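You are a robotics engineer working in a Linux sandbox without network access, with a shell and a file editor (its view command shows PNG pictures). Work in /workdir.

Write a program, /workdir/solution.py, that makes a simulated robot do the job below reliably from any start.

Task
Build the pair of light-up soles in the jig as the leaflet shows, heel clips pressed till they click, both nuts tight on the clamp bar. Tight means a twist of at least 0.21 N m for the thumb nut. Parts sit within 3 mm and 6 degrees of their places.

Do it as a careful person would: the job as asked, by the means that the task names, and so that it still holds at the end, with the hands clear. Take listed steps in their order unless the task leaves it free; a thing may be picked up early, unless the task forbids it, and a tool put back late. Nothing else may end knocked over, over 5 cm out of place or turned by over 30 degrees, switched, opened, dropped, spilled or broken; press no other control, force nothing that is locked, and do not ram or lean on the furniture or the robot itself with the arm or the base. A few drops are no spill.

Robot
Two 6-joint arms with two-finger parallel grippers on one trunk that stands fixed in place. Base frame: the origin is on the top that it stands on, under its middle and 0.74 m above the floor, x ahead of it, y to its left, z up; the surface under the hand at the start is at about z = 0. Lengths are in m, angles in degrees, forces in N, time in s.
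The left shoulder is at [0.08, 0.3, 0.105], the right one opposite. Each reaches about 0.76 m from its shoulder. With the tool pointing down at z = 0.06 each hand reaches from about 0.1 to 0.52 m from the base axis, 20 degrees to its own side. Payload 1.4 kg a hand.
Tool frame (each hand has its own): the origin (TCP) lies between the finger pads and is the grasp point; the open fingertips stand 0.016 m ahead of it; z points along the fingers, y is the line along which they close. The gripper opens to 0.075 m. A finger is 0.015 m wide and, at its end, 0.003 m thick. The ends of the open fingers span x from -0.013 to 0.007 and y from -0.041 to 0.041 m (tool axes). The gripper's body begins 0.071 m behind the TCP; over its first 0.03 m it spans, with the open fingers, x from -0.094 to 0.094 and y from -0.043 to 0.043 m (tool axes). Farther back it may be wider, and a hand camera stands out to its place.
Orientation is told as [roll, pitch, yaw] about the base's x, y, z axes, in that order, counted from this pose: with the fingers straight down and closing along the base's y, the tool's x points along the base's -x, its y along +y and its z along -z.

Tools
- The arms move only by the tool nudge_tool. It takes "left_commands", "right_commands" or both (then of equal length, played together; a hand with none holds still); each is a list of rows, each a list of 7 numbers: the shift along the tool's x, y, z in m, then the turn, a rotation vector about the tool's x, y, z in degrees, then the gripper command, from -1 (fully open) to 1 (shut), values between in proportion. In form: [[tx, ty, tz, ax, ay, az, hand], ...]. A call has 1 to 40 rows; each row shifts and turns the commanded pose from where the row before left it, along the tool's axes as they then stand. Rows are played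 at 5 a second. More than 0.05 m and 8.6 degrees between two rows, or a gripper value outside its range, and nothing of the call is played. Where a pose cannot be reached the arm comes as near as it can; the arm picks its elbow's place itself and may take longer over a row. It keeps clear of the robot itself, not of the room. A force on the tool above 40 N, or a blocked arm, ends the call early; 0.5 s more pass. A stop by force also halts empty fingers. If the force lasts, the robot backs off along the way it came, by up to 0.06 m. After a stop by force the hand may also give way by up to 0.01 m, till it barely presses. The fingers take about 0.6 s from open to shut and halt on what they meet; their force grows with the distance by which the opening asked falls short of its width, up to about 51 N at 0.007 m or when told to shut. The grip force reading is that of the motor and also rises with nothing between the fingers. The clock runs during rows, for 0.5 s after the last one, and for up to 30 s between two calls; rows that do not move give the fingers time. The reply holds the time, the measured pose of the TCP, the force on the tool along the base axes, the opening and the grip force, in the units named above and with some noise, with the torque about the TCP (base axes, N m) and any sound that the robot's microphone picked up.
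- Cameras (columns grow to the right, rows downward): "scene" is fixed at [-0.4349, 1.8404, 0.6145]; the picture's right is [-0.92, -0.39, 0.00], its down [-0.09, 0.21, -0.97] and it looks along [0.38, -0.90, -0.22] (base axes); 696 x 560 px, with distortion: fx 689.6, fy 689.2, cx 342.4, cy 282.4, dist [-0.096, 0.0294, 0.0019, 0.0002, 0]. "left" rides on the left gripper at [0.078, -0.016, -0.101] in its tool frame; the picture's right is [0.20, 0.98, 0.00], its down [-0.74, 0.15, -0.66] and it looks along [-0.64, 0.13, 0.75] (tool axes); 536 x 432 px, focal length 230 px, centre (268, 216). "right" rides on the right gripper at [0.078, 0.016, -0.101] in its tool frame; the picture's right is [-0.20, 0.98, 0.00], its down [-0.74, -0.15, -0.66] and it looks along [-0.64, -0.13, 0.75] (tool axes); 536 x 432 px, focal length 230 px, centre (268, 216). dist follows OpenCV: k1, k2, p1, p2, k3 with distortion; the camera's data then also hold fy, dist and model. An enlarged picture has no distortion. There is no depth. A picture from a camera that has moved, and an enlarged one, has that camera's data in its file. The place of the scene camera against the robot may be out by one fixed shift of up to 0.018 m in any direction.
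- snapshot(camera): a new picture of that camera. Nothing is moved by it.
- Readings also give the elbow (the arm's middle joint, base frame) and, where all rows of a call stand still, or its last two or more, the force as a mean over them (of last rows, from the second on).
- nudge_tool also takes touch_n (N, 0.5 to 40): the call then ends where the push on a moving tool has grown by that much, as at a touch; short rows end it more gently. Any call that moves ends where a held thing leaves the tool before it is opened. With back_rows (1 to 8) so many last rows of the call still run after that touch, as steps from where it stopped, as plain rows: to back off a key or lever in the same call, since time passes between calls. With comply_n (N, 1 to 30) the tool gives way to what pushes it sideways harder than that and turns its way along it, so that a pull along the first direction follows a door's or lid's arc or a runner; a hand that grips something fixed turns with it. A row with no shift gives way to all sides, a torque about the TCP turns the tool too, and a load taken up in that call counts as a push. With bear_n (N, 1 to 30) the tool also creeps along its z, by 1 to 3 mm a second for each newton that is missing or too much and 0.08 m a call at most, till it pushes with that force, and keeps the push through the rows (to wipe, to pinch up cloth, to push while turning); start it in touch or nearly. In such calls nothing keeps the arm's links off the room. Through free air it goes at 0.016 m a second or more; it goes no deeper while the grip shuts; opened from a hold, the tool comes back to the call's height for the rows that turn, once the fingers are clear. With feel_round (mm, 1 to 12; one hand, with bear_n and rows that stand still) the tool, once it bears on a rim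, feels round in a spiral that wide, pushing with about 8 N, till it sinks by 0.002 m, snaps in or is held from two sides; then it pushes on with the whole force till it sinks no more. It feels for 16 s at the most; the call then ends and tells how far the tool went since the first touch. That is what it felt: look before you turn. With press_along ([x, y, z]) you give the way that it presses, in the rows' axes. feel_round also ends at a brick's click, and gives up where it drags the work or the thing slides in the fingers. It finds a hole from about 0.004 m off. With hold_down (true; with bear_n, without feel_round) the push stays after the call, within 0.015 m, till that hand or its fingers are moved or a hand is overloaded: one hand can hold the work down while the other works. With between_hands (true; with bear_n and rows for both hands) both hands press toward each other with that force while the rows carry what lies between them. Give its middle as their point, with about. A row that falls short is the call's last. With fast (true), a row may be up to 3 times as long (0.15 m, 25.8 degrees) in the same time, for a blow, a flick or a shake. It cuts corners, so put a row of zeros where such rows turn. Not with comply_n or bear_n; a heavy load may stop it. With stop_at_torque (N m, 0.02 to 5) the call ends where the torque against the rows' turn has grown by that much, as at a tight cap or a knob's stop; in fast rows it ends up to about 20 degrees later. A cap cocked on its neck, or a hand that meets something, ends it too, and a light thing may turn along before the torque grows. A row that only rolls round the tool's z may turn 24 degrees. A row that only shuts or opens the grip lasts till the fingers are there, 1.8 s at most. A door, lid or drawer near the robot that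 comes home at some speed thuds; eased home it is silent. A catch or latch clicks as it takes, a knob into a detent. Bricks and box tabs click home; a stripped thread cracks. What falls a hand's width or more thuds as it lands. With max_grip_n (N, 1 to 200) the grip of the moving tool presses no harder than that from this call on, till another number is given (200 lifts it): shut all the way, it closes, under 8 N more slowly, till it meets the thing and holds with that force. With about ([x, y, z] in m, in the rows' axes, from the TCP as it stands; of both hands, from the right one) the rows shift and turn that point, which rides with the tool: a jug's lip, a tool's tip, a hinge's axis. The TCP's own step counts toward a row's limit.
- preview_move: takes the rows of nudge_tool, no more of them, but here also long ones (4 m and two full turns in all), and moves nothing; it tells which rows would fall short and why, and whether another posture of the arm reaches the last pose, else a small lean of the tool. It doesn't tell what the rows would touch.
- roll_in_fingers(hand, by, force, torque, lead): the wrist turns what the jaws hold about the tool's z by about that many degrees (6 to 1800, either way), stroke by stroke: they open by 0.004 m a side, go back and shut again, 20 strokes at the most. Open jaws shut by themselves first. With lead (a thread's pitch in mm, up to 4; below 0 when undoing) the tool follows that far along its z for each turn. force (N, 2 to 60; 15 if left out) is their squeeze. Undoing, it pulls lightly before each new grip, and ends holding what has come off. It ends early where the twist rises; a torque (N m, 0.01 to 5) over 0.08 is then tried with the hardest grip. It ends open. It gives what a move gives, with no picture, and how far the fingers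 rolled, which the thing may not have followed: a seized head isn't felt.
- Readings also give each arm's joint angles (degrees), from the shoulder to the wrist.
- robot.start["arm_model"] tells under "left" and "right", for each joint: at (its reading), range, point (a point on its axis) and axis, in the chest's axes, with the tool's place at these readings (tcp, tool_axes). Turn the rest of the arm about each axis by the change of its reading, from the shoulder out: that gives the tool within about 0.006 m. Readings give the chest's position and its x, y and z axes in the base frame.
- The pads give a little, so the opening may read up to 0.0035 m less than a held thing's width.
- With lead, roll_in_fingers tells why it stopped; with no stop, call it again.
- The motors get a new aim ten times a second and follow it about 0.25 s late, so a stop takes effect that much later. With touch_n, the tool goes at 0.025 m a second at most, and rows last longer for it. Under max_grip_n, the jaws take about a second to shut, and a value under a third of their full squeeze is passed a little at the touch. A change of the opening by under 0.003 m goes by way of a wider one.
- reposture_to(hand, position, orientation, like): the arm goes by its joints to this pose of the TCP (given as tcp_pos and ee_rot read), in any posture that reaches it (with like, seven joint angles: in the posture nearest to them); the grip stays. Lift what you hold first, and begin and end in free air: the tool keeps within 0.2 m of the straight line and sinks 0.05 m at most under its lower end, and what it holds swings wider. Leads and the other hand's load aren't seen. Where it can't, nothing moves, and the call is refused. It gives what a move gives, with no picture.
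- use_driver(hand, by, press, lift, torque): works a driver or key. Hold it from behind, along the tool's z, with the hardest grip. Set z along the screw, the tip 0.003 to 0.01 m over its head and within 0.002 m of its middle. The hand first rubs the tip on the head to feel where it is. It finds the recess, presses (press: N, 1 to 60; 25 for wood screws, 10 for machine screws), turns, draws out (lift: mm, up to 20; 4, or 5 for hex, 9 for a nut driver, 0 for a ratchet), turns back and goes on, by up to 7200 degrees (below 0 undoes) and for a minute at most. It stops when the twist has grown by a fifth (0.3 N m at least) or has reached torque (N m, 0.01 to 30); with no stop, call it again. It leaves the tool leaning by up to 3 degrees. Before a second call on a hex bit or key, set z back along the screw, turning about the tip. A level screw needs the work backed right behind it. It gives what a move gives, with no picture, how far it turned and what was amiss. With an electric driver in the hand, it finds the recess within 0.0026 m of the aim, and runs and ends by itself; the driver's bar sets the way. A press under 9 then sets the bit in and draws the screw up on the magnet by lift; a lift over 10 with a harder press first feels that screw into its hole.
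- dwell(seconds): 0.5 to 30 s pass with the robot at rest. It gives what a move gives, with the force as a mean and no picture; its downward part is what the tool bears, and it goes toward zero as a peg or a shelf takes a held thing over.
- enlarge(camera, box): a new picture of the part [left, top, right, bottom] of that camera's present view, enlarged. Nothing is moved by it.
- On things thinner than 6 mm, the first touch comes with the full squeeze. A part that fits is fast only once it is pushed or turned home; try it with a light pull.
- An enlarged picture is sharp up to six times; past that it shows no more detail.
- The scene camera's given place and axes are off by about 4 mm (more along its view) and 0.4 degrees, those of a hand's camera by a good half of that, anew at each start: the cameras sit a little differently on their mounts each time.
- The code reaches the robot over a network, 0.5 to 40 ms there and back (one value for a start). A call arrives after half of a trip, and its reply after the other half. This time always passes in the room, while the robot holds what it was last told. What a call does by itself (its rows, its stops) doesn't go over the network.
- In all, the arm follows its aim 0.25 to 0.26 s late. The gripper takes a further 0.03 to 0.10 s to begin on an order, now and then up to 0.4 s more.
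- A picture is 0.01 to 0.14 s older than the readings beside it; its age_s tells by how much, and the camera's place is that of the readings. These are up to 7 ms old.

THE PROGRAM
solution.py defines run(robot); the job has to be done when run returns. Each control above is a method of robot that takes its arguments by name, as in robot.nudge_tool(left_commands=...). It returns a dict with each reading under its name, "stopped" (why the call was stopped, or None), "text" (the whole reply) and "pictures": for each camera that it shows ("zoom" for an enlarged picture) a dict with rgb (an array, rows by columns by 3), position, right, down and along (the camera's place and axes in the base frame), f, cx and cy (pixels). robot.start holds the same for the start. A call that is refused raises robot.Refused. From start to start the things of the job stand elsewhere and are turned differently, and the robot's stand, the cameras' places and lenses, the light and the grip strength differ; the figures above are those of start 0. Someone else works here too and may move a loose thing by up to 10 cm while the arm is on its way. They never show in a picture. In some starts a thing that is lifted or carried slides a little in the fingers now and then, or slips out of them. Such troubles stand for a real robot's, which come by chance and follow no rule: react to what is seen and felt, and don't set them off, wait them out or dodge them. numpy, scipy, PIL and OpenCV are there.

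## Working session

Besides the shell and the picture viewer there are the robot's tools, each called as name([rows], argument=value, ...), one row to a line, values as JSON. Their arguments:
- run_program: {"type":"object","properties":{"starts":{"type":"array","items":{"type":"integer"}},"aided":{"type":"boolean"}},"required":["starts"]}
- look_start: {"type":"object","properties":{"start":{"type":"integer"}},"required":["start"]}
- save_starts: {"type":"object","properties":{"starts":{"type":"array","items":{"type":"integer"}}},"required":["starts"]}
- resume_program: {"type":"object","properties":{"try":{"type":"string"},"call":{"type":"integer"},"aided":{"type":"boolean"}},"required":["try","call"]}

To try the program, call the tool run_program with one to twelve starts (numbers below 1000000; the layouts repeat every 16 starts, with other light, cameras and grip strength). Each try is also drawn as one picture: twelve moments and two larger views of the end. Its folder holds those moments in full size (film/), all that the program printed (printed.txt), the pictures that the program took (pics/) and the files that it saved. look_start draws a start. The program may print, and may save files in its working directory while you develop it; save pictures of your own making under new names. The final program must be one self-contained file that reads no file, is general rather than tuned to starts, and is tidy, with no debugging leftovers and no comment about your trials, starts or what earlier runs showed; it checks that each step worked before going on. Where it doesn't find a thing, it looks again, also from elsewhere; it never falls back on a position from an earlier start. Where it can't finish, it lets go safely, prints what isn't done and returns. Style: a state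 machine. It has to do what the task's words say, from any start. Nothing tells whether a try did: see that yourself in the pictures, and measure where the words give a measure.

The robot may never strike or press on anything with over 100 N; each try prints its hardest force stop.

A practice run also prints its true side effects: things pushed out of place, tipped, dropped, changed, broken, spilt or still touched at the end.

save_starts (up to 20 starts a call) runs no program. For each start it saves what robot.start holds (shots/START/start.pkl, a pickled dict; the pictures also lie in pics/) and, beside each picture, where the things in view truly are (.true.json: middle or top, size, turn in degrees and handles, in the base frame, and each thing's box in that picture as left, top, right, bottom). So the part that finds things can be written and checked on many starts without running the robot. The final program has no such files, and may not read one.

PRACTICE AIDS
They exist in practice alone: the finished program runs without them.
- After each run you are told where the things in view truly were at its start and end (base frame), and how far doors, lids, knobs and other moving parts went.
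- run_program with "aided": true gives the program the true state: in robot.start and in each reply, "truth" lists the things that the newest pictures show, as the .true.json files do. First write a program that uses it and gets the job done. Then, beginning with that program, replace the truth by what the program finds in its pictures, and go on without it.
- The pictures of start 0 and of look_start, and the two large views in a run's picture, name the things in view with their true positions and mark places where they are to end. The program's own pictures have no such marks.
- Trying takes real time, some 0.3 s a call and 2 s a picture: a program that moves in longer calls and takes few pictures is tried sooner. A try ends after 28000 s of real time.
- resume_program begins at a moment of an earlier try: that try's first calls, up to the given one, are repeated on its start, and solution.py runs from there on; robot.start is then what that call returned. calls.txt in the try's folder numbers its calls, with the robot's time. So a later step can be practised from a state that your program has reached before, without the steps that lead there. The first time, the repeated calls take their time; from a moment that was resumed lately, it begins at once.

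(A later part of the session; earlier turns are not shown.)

View /workdir/tmp/a.png

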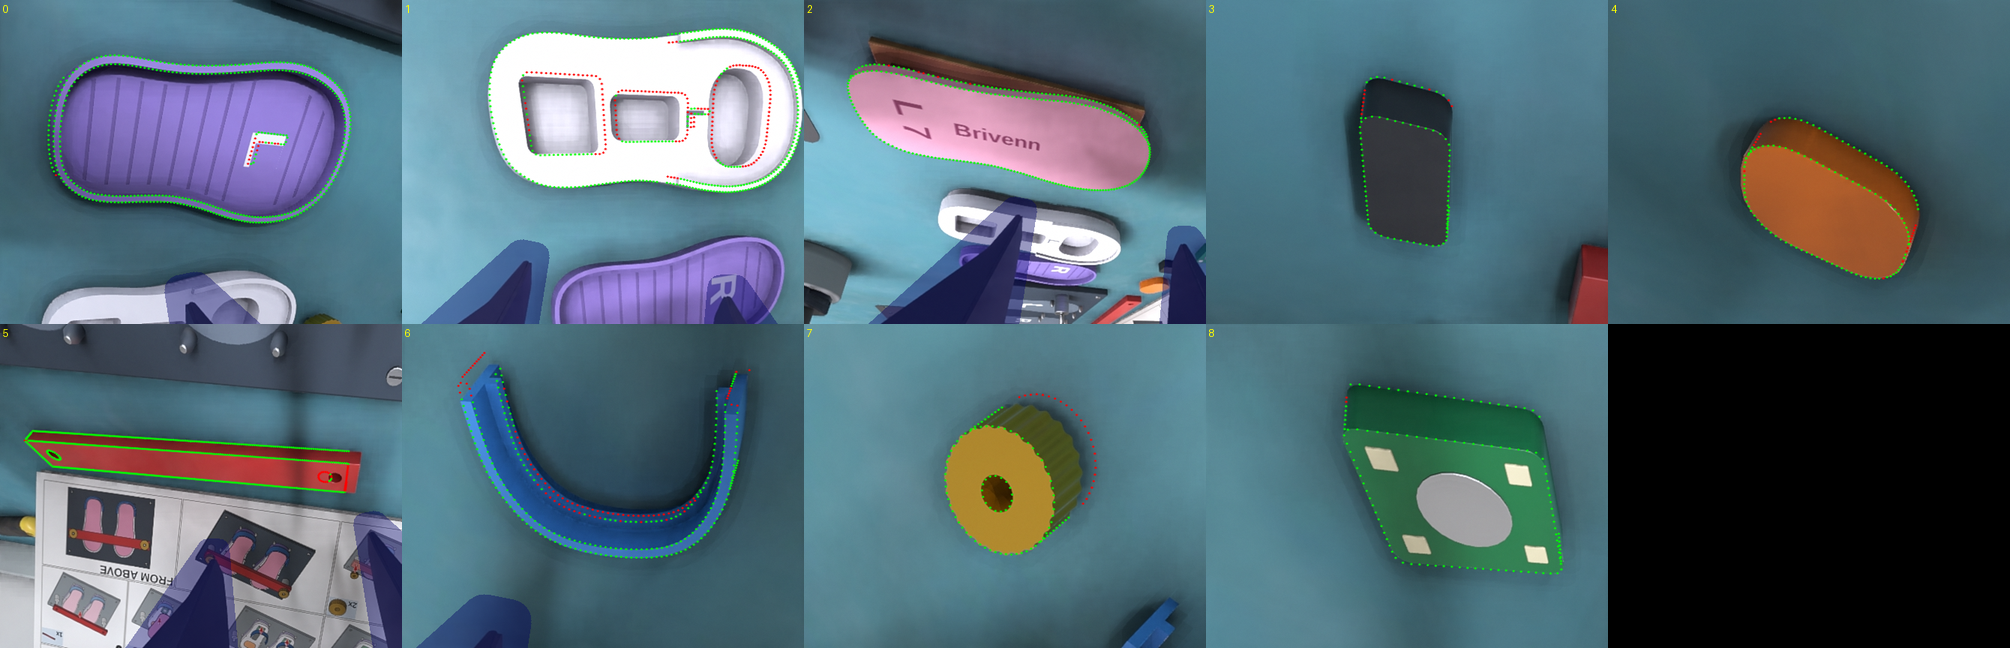

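```bash
cd /workdir; ls; ls src dev tmp | head -100; wc -l src/* dev/*.py
```

```text
dev
pics
runs
shots
solution.py
src
start0
tmp
dev:
__pycache__
ba.py
ba_jig.py
base.py
boot_jig.py
boot_parts.py
colstat.py
explore.py
kin.py
layouts.py
ls_truth.py
models0.py
mont.py
rect.py
showlog.py

src:
a_geom.py
b_vision.py

tmp:
a.png
b.png
jig0.pkl
jig1.pkl
parts0.pkl
  110 src/a_geom.py
  389 src/b_vision.py
   81 dev/ba.py
   19 dev/ba_jig.py
   18 dev/base.py
   51 dev/boot_jig.py
   19 dev/boot_parts.py
   27 dev/colstat.py
   72 dev/explore.py
   52 dev/kin.py
   18 dev/layouts.py
    7 dev/ls_truth.py
   66 dev/models0.py
   17 dev/mont.py
   17 dev/rect.py
    7 dev/showlog.py
  970 total
```

```bash
cd /workdir; cat src/a_geom.py src/b_vision.py
```

```text
"""Builds a pair of light-up soles in the jig, in the order that the leaflet shows.

The hand cameras do the measuring: the edges of known shapes are fitted to the pictures. That
tells where a loose part lies, how it sits in the fingers and where the hand truly is over the
jig. A state machine takes each part from the bench to its place and checks every step.
"""
import cv2
import numpy as np
from scipy.interpolate import CubicSpline
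from scipy.spatial.transform import Rotation

MM = 0.001
DEG = np.pi / 180
HANDS = ("left", "right")
UP = np.array([0.0, 0.0, 1.0])
TOOL_DOWN = np.diag([-1.0, 1.0, -1.0])


# ------------------------------------------------------------------------------------ geometry

def turn(vector):
    return Rotation.from_rotvec(vector).as_matrix()


def turn_vector(matrix):
    return Rotation.from_matrix(matrix[:3, :3]).as_rotvec()


def pose(rotation=None, position=(0, 0, 0)):
    result = np.eye(4)
    if rotation is not None:
        result[:3, :3] = rotation
    result[:3, 3] = position
    return result


def flat_pose(x, y, z=0.0, yaw=0.0):
    return pose(turn([0, 0, yaw]), (x, y, z))


def inverse(frame):
    return pose(frame[:3, :3].T, -frame[:3, :3].T @ frame[:3, 3])


def apply(frame, points):
    return np.asarray(points) @ frame[:3, :3].T + frame[:3, 3]


def shifted(frame, offset):
    return pose(frame[:3, :3], frame[:3, 3] + offset)


def yaw_of(frame):
    return np.arctan2(frame[1, 0], frame[0, 0])


def tilt_of(frame):
    return np.arccos(np.clip(abs(frame[2, 2]), 0, 1))


def wrap(angle, period=2 * np.pi):
    return (angle + period / 2) % period - period / 2


def unit(vectors):
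    return vectors / np.maximum(np.linalg.norm(vectors, axis=-1, keepdims=True), 1e-12)


def nearest_rotation(matrix):
    left, _, right = np.linalg.svd(np.asarray(matrix, float))
    return left @ right


def difference(start, end):
    """Shift and turn, along the common axes, that lead from one pose to another."""
    return np.r_[end[:3, 3] - start[:3, 3], turn_vector(end[:3, :3] @ start[:3, :3].T)]


def moved(frame, step):
    return pose(turn(step[3:]) @ frame[:3, :3], frame[:3, 3] + step[:3])


def smooth_loop(points, count):
    points = np.vstack([points, points[:1]]).astype(float)
    length = np.r_[0, np.cumsum(np.linalg.norm(np.diff(points, axis=0), axis=1))]
    return CubicSpline(length, points, bc_type="periodic")(np.arange(count) * length[-1] / count)


def inset(loop, distance):
    """Moves an anticlockwise loop inward."""
    along = unit(np.roll(loop, -1, 0) - np.roll(loop, 1, 0))
    return loop + np.c_[-along[:, 1], along[:, 0]] * np.reshape(distance, (-1, 1))


def rounded_box(length, width, radius, centre=(0, 0), steps=6):
    corners = []
    for quarter, (sx, sy) in enumerate([(1, 1), (-1, 1), (-1, -1), (1, -1)]):
        angle = (quarter + np.linspace(0, 1, steps + 1)) * np.pi / 2
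        middle = [sx * (length / 2 - radius), sy * (width / 2 - radius)]
        corners.append(middle + radius * np.c_[np.cos(angle), np.sin(angle)])
    return np.vstack(corners) + centre


def circle(diameter, centre=(0, 0), steps=24):
    angle = np.arange(steps) * 2 * np.pi / steps
    return diameter / 2 * np.c_[np.cos(angle), np.sin(angle)] + centre


def mirrored(loop, sign):
    return loop if sign > 0 else (loop * [1, -1])[::-1]


# -------------------------------------------------------------------------------------- shapes

TOP, FOOT, LIGHT_PAINT, DARK_PAINT = range(4)
COLOURS = ("bench", "slate", "lilac", "white", "green", "black", "orange", "blue", "pink", "red",
           "gold", "steel")


class Solid:
    """Height maps of the top and the underside of a body, for testing lines of sight."""
    CELL = 0.5

    def __init__(self, layers):
        points = np.vstack([loop for loop, _, _ in layers])
        self.low = np.r_[points.min(0) - 1, min(layer[1] for layer in layers)]
        self.high = np.r_[points.max(0) + 1, max(layer[2] for layer in layers)]
        size = np.ceil((self.high - self.low)[:2] / self.CELL).astype(int) + 1
        self.bottom = np.full(size[::-1], 1.0, np.float32)
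        self.top = np.zeros(size[::-1], np.float32)
        for loop, bottom, top in layers:
            corners = [np.round((loop - self.low[:2]) / self.CELL * 16).astype(np.int32)]
            cv2.fillPoly(self.bottom, corners, float(bottom), shift=4)
            cv2.fillPoly(self.top, corners, float(top), shift=4)
        empty = cv2.dilate((self.top <= self.bottom).astype(np.uint8), np.ones((3, 3))) > 0
        self.top = cv2.erode(self.top, np.ones((3, 3)))
        self.top[empty] = -1

    def contains(self, points):
        cell = np.round((points[..., :2] - self.low[:2]) / self.CELL).astype(int)
        col = np.clip(cell[..., 0], 0, self.top.shape[1] - 1)
        row = np.clip(cell[..., 1], 0, self.top.shape[0] - 1)
        return (points[..., 2] > self.bottom[row, col]) & (points[..., 2] < self.top[row, col])

    def hides(self, points, eye):
        ray = eye - points
        ray[np.abs(ray) < 1e-6] = 1e-6
        first, second = (self.low - points) / ray, (self.high - points) / ray
        enter = np.maximum(np.minimum(first, second).max(1), 0.5 / np.linalg.norm(ray, axis=1))
        leave = np.minimum(np.maximum(first, second).min(1), 1)
        hit = enter < leave
        along = enter[hit, None] + (leave - enter)[hit, None] * np.linspace(0.01, 0.99, 28)
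        hit[hit] = self.contains(points[hit, None] + along[..., None] * ray[hit, None]).any(1)
        return hit


class Shape:
    """A body as a camera sees it: points along its edges. It is described in millimetres.

    Each row of `edges` holds a point, the tangent, the direction into the face of known colour,
    the kind of edge, the colour and the length of edge that the point stands for.
    """

    def __init__(self, colour, spacing=2.0):
        self.colour, self.spacing = colour, spacing
        self.edges = np.zeros((0, 12))
        self.walls, self.solids, self.layers = [], [], []

    def edge(self, loop, z, kind=TOP, colour=None, closed=True):
        """Adds a level edge; its face lies to the left of the way in which it runs."""
        ends = np.vstack([loop, loop[:1]]) if closed else np.asarray(loop)
        length = np.r_[0, np.cumsum(np.linalg.norm(np.diff(ends, axis=0), axis=1))]
        count = self.sample_count(length[-1])
        at = (np.arange(count) + 0.5) * length[-1] / count

        def point(offset):
            return np.c_[np.interp(at + offset, length, ends[:, 0]),
                         np.interp(at + offset, length, ends[:, 1])]

        tangent = np.c_[unit(point(0.3) - point(-0.3)), np.zeros(count)]
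        inward = np.tile(UP, (count, 1)) if kind == FOOT else np.cross(UP, tangent)
        tags = [kind, COLOURS.index(colour or self.colour), length[-1] / count]
        rows = np.c_[point(0), np.full(count, z), tangent, inward, np.tile(tags, (count, 1))]
        self.edges = np.vstack([self.edges, rows])

    def sample_count(self, length):
        return max(3, int(round(length / self.spacing)))

    def wall(self, loop, bottom, top, colour=None, closed=True):
        """Adds an upright wall, whose outline depends on where it is seen from."""
        self.walls.append((loop, bottom, top, COLOURS.index(colour or self.colour), closed))

    def block(self, loop, bottom, top):
        self.edge(loop, top)
        self.edge(loop, bottom, FOOT)
        self.wall(loop, bottom, top)

    def solid(self, *layers):
        """Adds matter from layers (loop, underside, top), later ones drawn over earlier ones."""
        self.layers += layers
        self.solids.append(Solid(layers))

    def edges_seen_from(self, eye):
        edges = self.edges
        outward = np.cross(edges[:, 3:6], UP)
        facing = np.sum(outward * unit(eye - edges[:, :3]), 1)
        rows = [edges[np.where(edges[:, 9] == FOOT, facing > 0.12, eye[2] > edges[:, 2])]]
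        for loop, bottom, top, colour, closed in self.walls:
            along = unit(np.roll(loop, -1, 0) - loop)
            front = np.sum(np.c_[along[:, 1], -along[:, 0]] * (eye[:2] - loop), 1) > 0
            for i in np.flatnonzero(front != np.roll(front, 1)):
                before = along[i - 1]
                convex = before[0] * along[i, 1] - before[1] * along[i, 0] > 0
                if convex and (closed or 0 < i < len(loop) - 1):
                    inward = along[i] if front[i] else -before
                    inward = unit(inward + 0.5 * np.array([-along[i, 1], along[i, 0]]))
                    count = max(2, int((top - bottom) / self.spacing))
                    heights = bottom + (top - bottom) * np.linspace(0.15, 0.85, count)
                    rows.append([[*loop[i], z, *UP, *inward, 0, FOOT, colour, self.spacing]
                                 for z in heights])
        return np.vstack(rows)


# -------------------------------------------------------------------------------------- vision

BENCH_CHROMA = np.array([-0.38, 0.08])


def ramp(values, low, high):
    return np.clip((values - low) / (high - low), 0, 1)


def chroma(rgb):
    logs = np.log(np.maximum(rgb, 0) + 6.0)
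    return logs[..., 0] - logs[..., 1], logs[..., 2] - logs[..., 1]


def bench_colour(rgb):
    """The colour of the bench top in a picture; None if too little of it shows."""
    pixels = cv2.blur(rgb, (3, 3))[::3, ::3].reshape(-1, 3).astype(np.float32)
    tints = np.stack(chroma(pixels), 1)
    centre = BENCH_CHROMA
    for radius in (0.16, 0.12, 0.09, 0.07):
        near = np.linalg.norm(tints - centre, axis=1) < radius
        if near.sum() < 400:
            return None
        centre = np.median(tints[near], 0)
    return np.median(pixels[near], 0)


def likeness(colour, rgb, bench):
    """How much pixels look like the named colour (0 to 1), given the colour of the bench."""
    cast = np.array(chroma(bench)) - BENCH_CHROMA
    red, blue = chroma(rgb)
    red, blue = red - cast[0], blue - cast[1]
    light = rgb[..., 1] / bench[1]
    grey = (ramp(red, -0.27, -0.19) * ramp(red, 0.16, 0.08)
            * ramp(blue, 0.30, 0.22) * ramp(blue, -0.25, -0.12))
    if colour == "bench":
        return (ramp(red, -0.2, -0.28) * ramp(red, -0.75, -0.6)
                * ramp(blue, -0.12, -0.03) * ramp(blue, 0.3, 0.2))
    if colour == "slate":
        return grey * ramp(light, 1.3, 1.0)
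    if colour == "white":
        return grey * ramp(light, 0.45, 0.8)
    if colour == "black":
        return ramp(light, 0.7, 0.5) * np.maximum(grey, ramp(light, 0.3, 0.2))
    if colour == "steel":
        return ramp(red, -0.3, -0.2) * ramp(red, 0.35, 0.2) * ramp(blue, -0.4, -0.2)
    if colour == "lilac":
        return ramp(blue, 0.16, 0.3) * ramp(red, -0.25, -0.1)
    if colour == "green":
        return ramp(blue, -0.08, -0.2) * ramp(red, -0.3, -0.45)
    if colour == "blue":
        return ramp(blue, 0.2, 0.32) * ramp(red, -0.25, -0.42)
    if colour == "pink":
        return (ramp(red, 0.04, 0.13) * ramp(red, 0.75, 0.6)
                * ramp(blue, -0.08, 0.02) * ramp(blue - red, 0.2, 0.1))
    if colour == "red":
        return ramp(red, 0.4, 0.6) * ramp(blue, -0.45, -0.3)
    if colour == "orange":
        return ramp(blue, -0.3, -0.5) * ramp(red, 0.33, 0.43)
    return ramp(blue, -0.25, -0.5) * ramp(red, 0.48, 0.38) * ramp(red, -0.45, -0.3)


class Picture:
    """A camera's picture; `free` marks the pixels that the gripper does not cover."""

    def __init__(self, shot, bench):
        self.rgb = shot["rgb"].astype(np.float32)
        self.focal = shot["f"]
        self.centre = np.array([shot["cx"], shot["cy"]]) - 0.5
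        self.size = np.array(self.rgb.shape[1::-1])
        self.bench = bench
        self.free = np.ones(self.rgb.shape[:2], np.uint8)

    def project(self, points):
        return self.focal * points[..., :2] / np.maximum(points[..., 2:], 1e-3) + self.centre

    def rays(self, pixels):
        flat = (np.asarray(pixels, float) - self.centre) / self.focal
        return np.concatenate([flat, np.ones_like(flat[..., :1])], -1)

    def shows(self, pixels, margin=2):
        inside = ((pixels > margin) & (pixels < self.size - 1 - margin)).all(-1)
        cell = np.clip(pixels.round(), 0, self.size - 1).astype(int)
        return inside & (self.free[cell[..., 1], cell[..., 0]] > 0)

    def sample(self, pixels):
        return cv2.remap(self.rgb, pixels.astype(np.float32), None, cv2.INTER_LINEAR,
                         borderMode=cv2.BORDER_REPLICATE)

    def cover(self, points, margin):
        hull = cv2.convexHull(self.project(points).round().clip(-9000, 9000).astype(np.int32))
        cv2.fillConvexPoly(self.free, hull, 0)
        cv2.polylines(self.free, [hull], True, 0, max(1, int(2 * margin * self.focal)))

    def match_edges(self, edges, reach):
        """Looks across each edge for the step in colour that belongs to it.

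        Gives the pixel that was found, the direction of the search and the strength of the find.
        """
        pixel = self.project(edges[:, :3])
        along = unit(self.project(edges[:, :3] + 1e-4 * edges[:, 3:6]) - pixel)
        across = np.c_[along[:, 1], -along[:, 0]]
        inward = self.project(edges[:, :3] + 1e-4 * edges[:, 6:9]) - pixel
        across *= -np.sign(np.sum(across * inward, 1) + 1e-12)[:, None]
        limit = np.clip(reach * self.focal / edges[:, 2], 1.6, 28)
        span = int(np.ceil(limit.max())) + 3
        offsets = np.arange(-span, span + 0.1, 0.5)
        line = pixel[:, None] + offsets[None, :, None] * across[:, None]
        rgb = sum(self.sample(line + side * along[:, None]) for side in (-1.2, 0, 1.2)) / 3
        inner, outer = rgb[:, :-6], rgb[:, 6:]
        slope = rgb[:, 4:-2] - rgb[:, 2:-4]
        steep = np.linalg.norm(slope, axis=2)
        darker = ramp((inner - outer).sum(2) / (inner.sum(2) + 30), 0.0, 0.05)
        score = np.zeros_like(steep)
        for colour in np.unique(edges[:, 10]).astype(int):
            rows = edges[:, 10] == colour
            like = likeness(COLOURS[colour], rgb[rows], self.bench)
            top = (edges[rows, 9] == TOP)[:, None]
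            score[rows] = like[:, :-6] * (1 - like[:, 6:] * (1 - darker[rows] * top))
        light, dark = edges[:, 9] == LIGHT_PAINT, edges[:, 9] == DARK_PAINT
        score[light] = darker[light]
        score[dark] = ramp((outer - inner).sum(2) / (outer.sum(2) + 30), 0.0, 0.05)[dark]
        score *= steep / (steep + 12)
        peak = (steep >= np.roll(steep, 1, 1)) & (steep > np.roll(steep, -1, 1))
        offsets = offsets[3:-3]
        score *= peak & (np.abs(offsets) <= limit[:, None])
        score[:, [0, -1]] = 0
        best = np.argmax(score * np.exp(-0.7 * (offsets / limit[:, None]) ** 2), 1)
        best = best.clip(1, len(offsets) - 2)
        rows = np.arange(len(edges))
        before, at, after = (steep[rows, best + k] for k in (-1, 0, 1))
        fine = np.clip(0.25 * (before - after) / np.minimum(before - 2 * at + after, -1e-6),
                       -0.25, 0.25)
        found = pixel + (offsets[best] + fine)[:, None] * across
        return found, across, score[rows, best] * self.shows(found)


def visible_edges(bodies, others):
    """The edge points of bodies (shape, pose in the camera) that nothing hides, in the camera."""
    rows = []
    for shape, frame in bodies:
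        edges = shape.edges_seen_from(inverse(frame)[:3, 3] / MM)
        edges[:, :3] = apply(frame, edges[:, :3] * MM)
        edges[:, 3:6] = edges[:, 3:6] @ frame[:3, :3].T
        edges[:, 6:9] = edges[:, 6:9] @ frame[:3, :3].T
        rows.append(edges)
    edges = np.vstack(rows)
    edges = edges[(edges[:, 2] > 0.02) & (np.abs(edges[:, :2]).max(1) < 1.3 * edges[:, 2])]
    for shape, frame in list(bodies) + list(others):
        back = inverse(frame)
        for solid in shape.solids:
            edges = edges[~solid.hides(apply(back, edges[:, :3]) / MM, back[:3, 3] / MM)]
    return edges


class Fit:
    """The outcome of `fit_edges`.

    `change` moves the bodies, in the camera's frame, to where they are seen; `step` is the same
    as shift and turn in the pivot's frame and `spread` its covariance. `seen` is the length of
    edge in view (mm) and `support` the part of it that was found where it belongs.
    """

    def __init__(self, pivot, step, spread, seen, support):
        self.change = pivot @ moved(np.eye(4), step) @ inverse(pivot)
        self.step, self.spread, self.seen, self.support = step, spread, seen, support


def fit_edges(pictures, bodies, pivot, doubt, reach, others=(), start=None):
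    """Moves bodies, as one, till their edges lie on those in pictures taken from one place.

    `doubt` holds the six standard deviations of their pose in the frame `pivot`, `reach` is how
    far off their edges may be at first, and `others` are bodies that may hide them.
    """
    prior = np.diag(1 / np.square(doubt))
    step = np.zeros(6) if start is None else np.array(start, float)
    to_pivot, weight, seen, support = inverse(pivot), prior, 0.0, 0.0
    pictures = sorted(pictures, key=lambda picture: -picture.focal)
    reaches = [reach]
    while reaches[-1] > 1.2 * MM:
        reaches.append(reaches[-1] * 0.62)
    for reach in reaches + [1.0 * MM]:
        change = pivot @ moved(np.eye(4), step) @ to_pivot
        edges = visible_edges([(shape, change @ frame) for shape, frame in bodies], others)
        matches, seen = [], 0.0
        for picture in pictures:
            mine = picture.shows(picture.project(edges[:, :3]), 4)
            if mine.any():
                found, across, strength = picture.match_edges(edges[mine], reach)
                matches.append(np.c_[
                    apply(to_pivot @ inverse(change), edges[mine, :3]), picture.rays(found)[:, :2],
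                    across, strength, edges[mine, 11], np.full(mine.sum(), picture.focal)])
            edges = edges[~mine]
        if not matches:
            return Fit(pivot, step, np.linalg.inv(prior), 0.0, 0.0)
        matches = np.vstack(matches)
        local, ray, across = matches[:, :3], matches[:, 3:5], matches[:, 5:7]
        strength, length, focal = matches[:, 7:].T
        for _ in range(4):
            turned = local @ turn(step[3:]).T
            point = apply(pivot, turned + step[:3])
            flat = point[:, :2] / point[:, 2:]
            miss = np.sum((ray - flat) * across, 1) * point[:, 2]
            normal = np.c_[across, -np.sum(across * flat, 1)] @ pivot[:3, :3]
            slopes = np.c_[normal, np.cross(turned, normal)]
            noise = np.hypot(0.2 * MM, 0.3 * point[:, 2] / focal)
            scale = np.maximum(1.5 * noise, 0.4 * reach)
            trust = ramp(strength, 0.08, 0.5) / (1 + (miss / scale) ** 2) ** 2
            weights = trust * length / 8 / np.maximum(noise, 0.25 * reach) ** 2
            weight = prior + slopes.T @ (slopes * weights[:, None])
            step = step + np.linalg.solve(weight, slopes.T @ (weights * miss) - prior @ step)
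        seen = length.sum()
        support = length[(strength > 0.15) & (np.abs(miss) < 2.5 * noise)].sum() / seen
    return Fit(pivot, step, np.linalg.inv(weight), seen, support)


def blobs(picture, colour, smallest=12):
    """The patches of a colour: for each its pixels and the share of bench around it."""
    rgb = cv2.GaussianBlur(picture.rgb, (0, 0), 0.6)
    mask = ((likeness(colour, rgb, picture.bench) > 0.5) & (picture.free > 0)).astype(np.uint8)
    if colour in ("black", "white", "slate"):
        mask = cv2.morphologyEx(mask, cv2.MORPH_OPEN, np.ones((3, 3)))
    bench = likeness("bench", rgb, picture.bench)
    count, labels, stats, _ = cv2.connectedComponentsWithStats(
        cv2.morphologyEx(mask, cv2.MORPH_CLOSE, np.ones((3, 3))))
    for label in range(1, count):
        if stats[label, cv2.CC_STAT_AREA] >= smallest:
            rows, cols = np.nonzero(labels == label)
            pixels = np.c_[cols, rows].astype(np.int32)
            hull = cv2.fillConvexPoly(np.zeros_like(mask), cv2.convexHull(pixels), 1)
            ring = cv2.dilate(hull, np.ones((11, 11))) > cv2.dilate(hull, np.ones((5, 5)))
            ring &= picture.free > 0
            yield pixels, bench[ring].mean() if ring.any() else 0.0


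def on_plane(picture, camera, pixels, height):
    """Where the lines of sight through pixels meet a level plane."""
    rays = picture.rays(pixels) @ camera[:3, :3].T
    return camera[:3, 3] + rays * ((height - camera[2, 3]) / np.minimum(rays[..., 2:], -1e-3))


def plan_view(picture, camera, centre, height, cells, cell):
    """A level plane as seen from above: its colours, which cells show, and where they are."""
    steps = (np.arange(2 * cells + 1) - cells) * cell
    grid = np.stack([*np.meshgrid(centre[0] + steps, centre[1] + steps),
                     np.full((len(steps), len(steps)), height)], -1)
    points = apply(inverse(camera), grid)
    pixels = picture.project(points).clip(-9000, 9000)
    return picture.sample(pixels), picture.shows(pixels, 0) & (points[..., 2] > 0.01), grid


def match_outline(picture, camera, shape, centre, base, leeway, yaws):
    """Slides and turns a shape's silhouette over the picture near a point of a level plane.

    Gives for each yaw the best match as (score up to 1, pose).
    """
    cell = 2 * MM if shape.radius > 50 * MM else 1 * MM
    top = base + shape.height
    sweep = (camera[:2, 3] - centre[:2]) * shape.height / (camera[2, 3] - base)
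    half = int((shape.radius + np.linalg.norm(sweep)) / cell) + 5
    rgb, shown, grid = plan_view(picture, camera, centre, top, half + int(leeway / cell), cell)
    like = (likeness(shape.colour, rgb, picture.bench) * shown).astype(np.float32)
    inside = (like - likeness("bench", rgb, picture.bench) * shown).astype(np.float32)
    results = []
    for yaw in yaws:
        outline = shape.outline * MM @ turn([0, 0, yaw])[:2, :2].T
        template = np.zeros((2 * half + 1, 2 * half + 1), np.uint8)
        for share in np.linspace(0, 1, 9):
            corners = ((outline + share * sweep) / cell + half) * 16
            cv2.fillPoly(template, [corners.round().astype(np.int32)], 1, shift=4)
        ring = cv2.dilate(template, np.ones((9, 9))) - template
        scores = (cv2.matchTemplate(inside, template.astype(np.float32), cv2.TM_CCORR)
                  - cv2.matchTemplate(like, ring.astype(np.float32), cv2.TM_CCORR))
        _, score, _, (col, row) = cv2.minMaxLoc(scores / template.sum())
        results.append((score, flat_pose(*grid[row + half, col + half, :2], base, yaw)))
    return results
```

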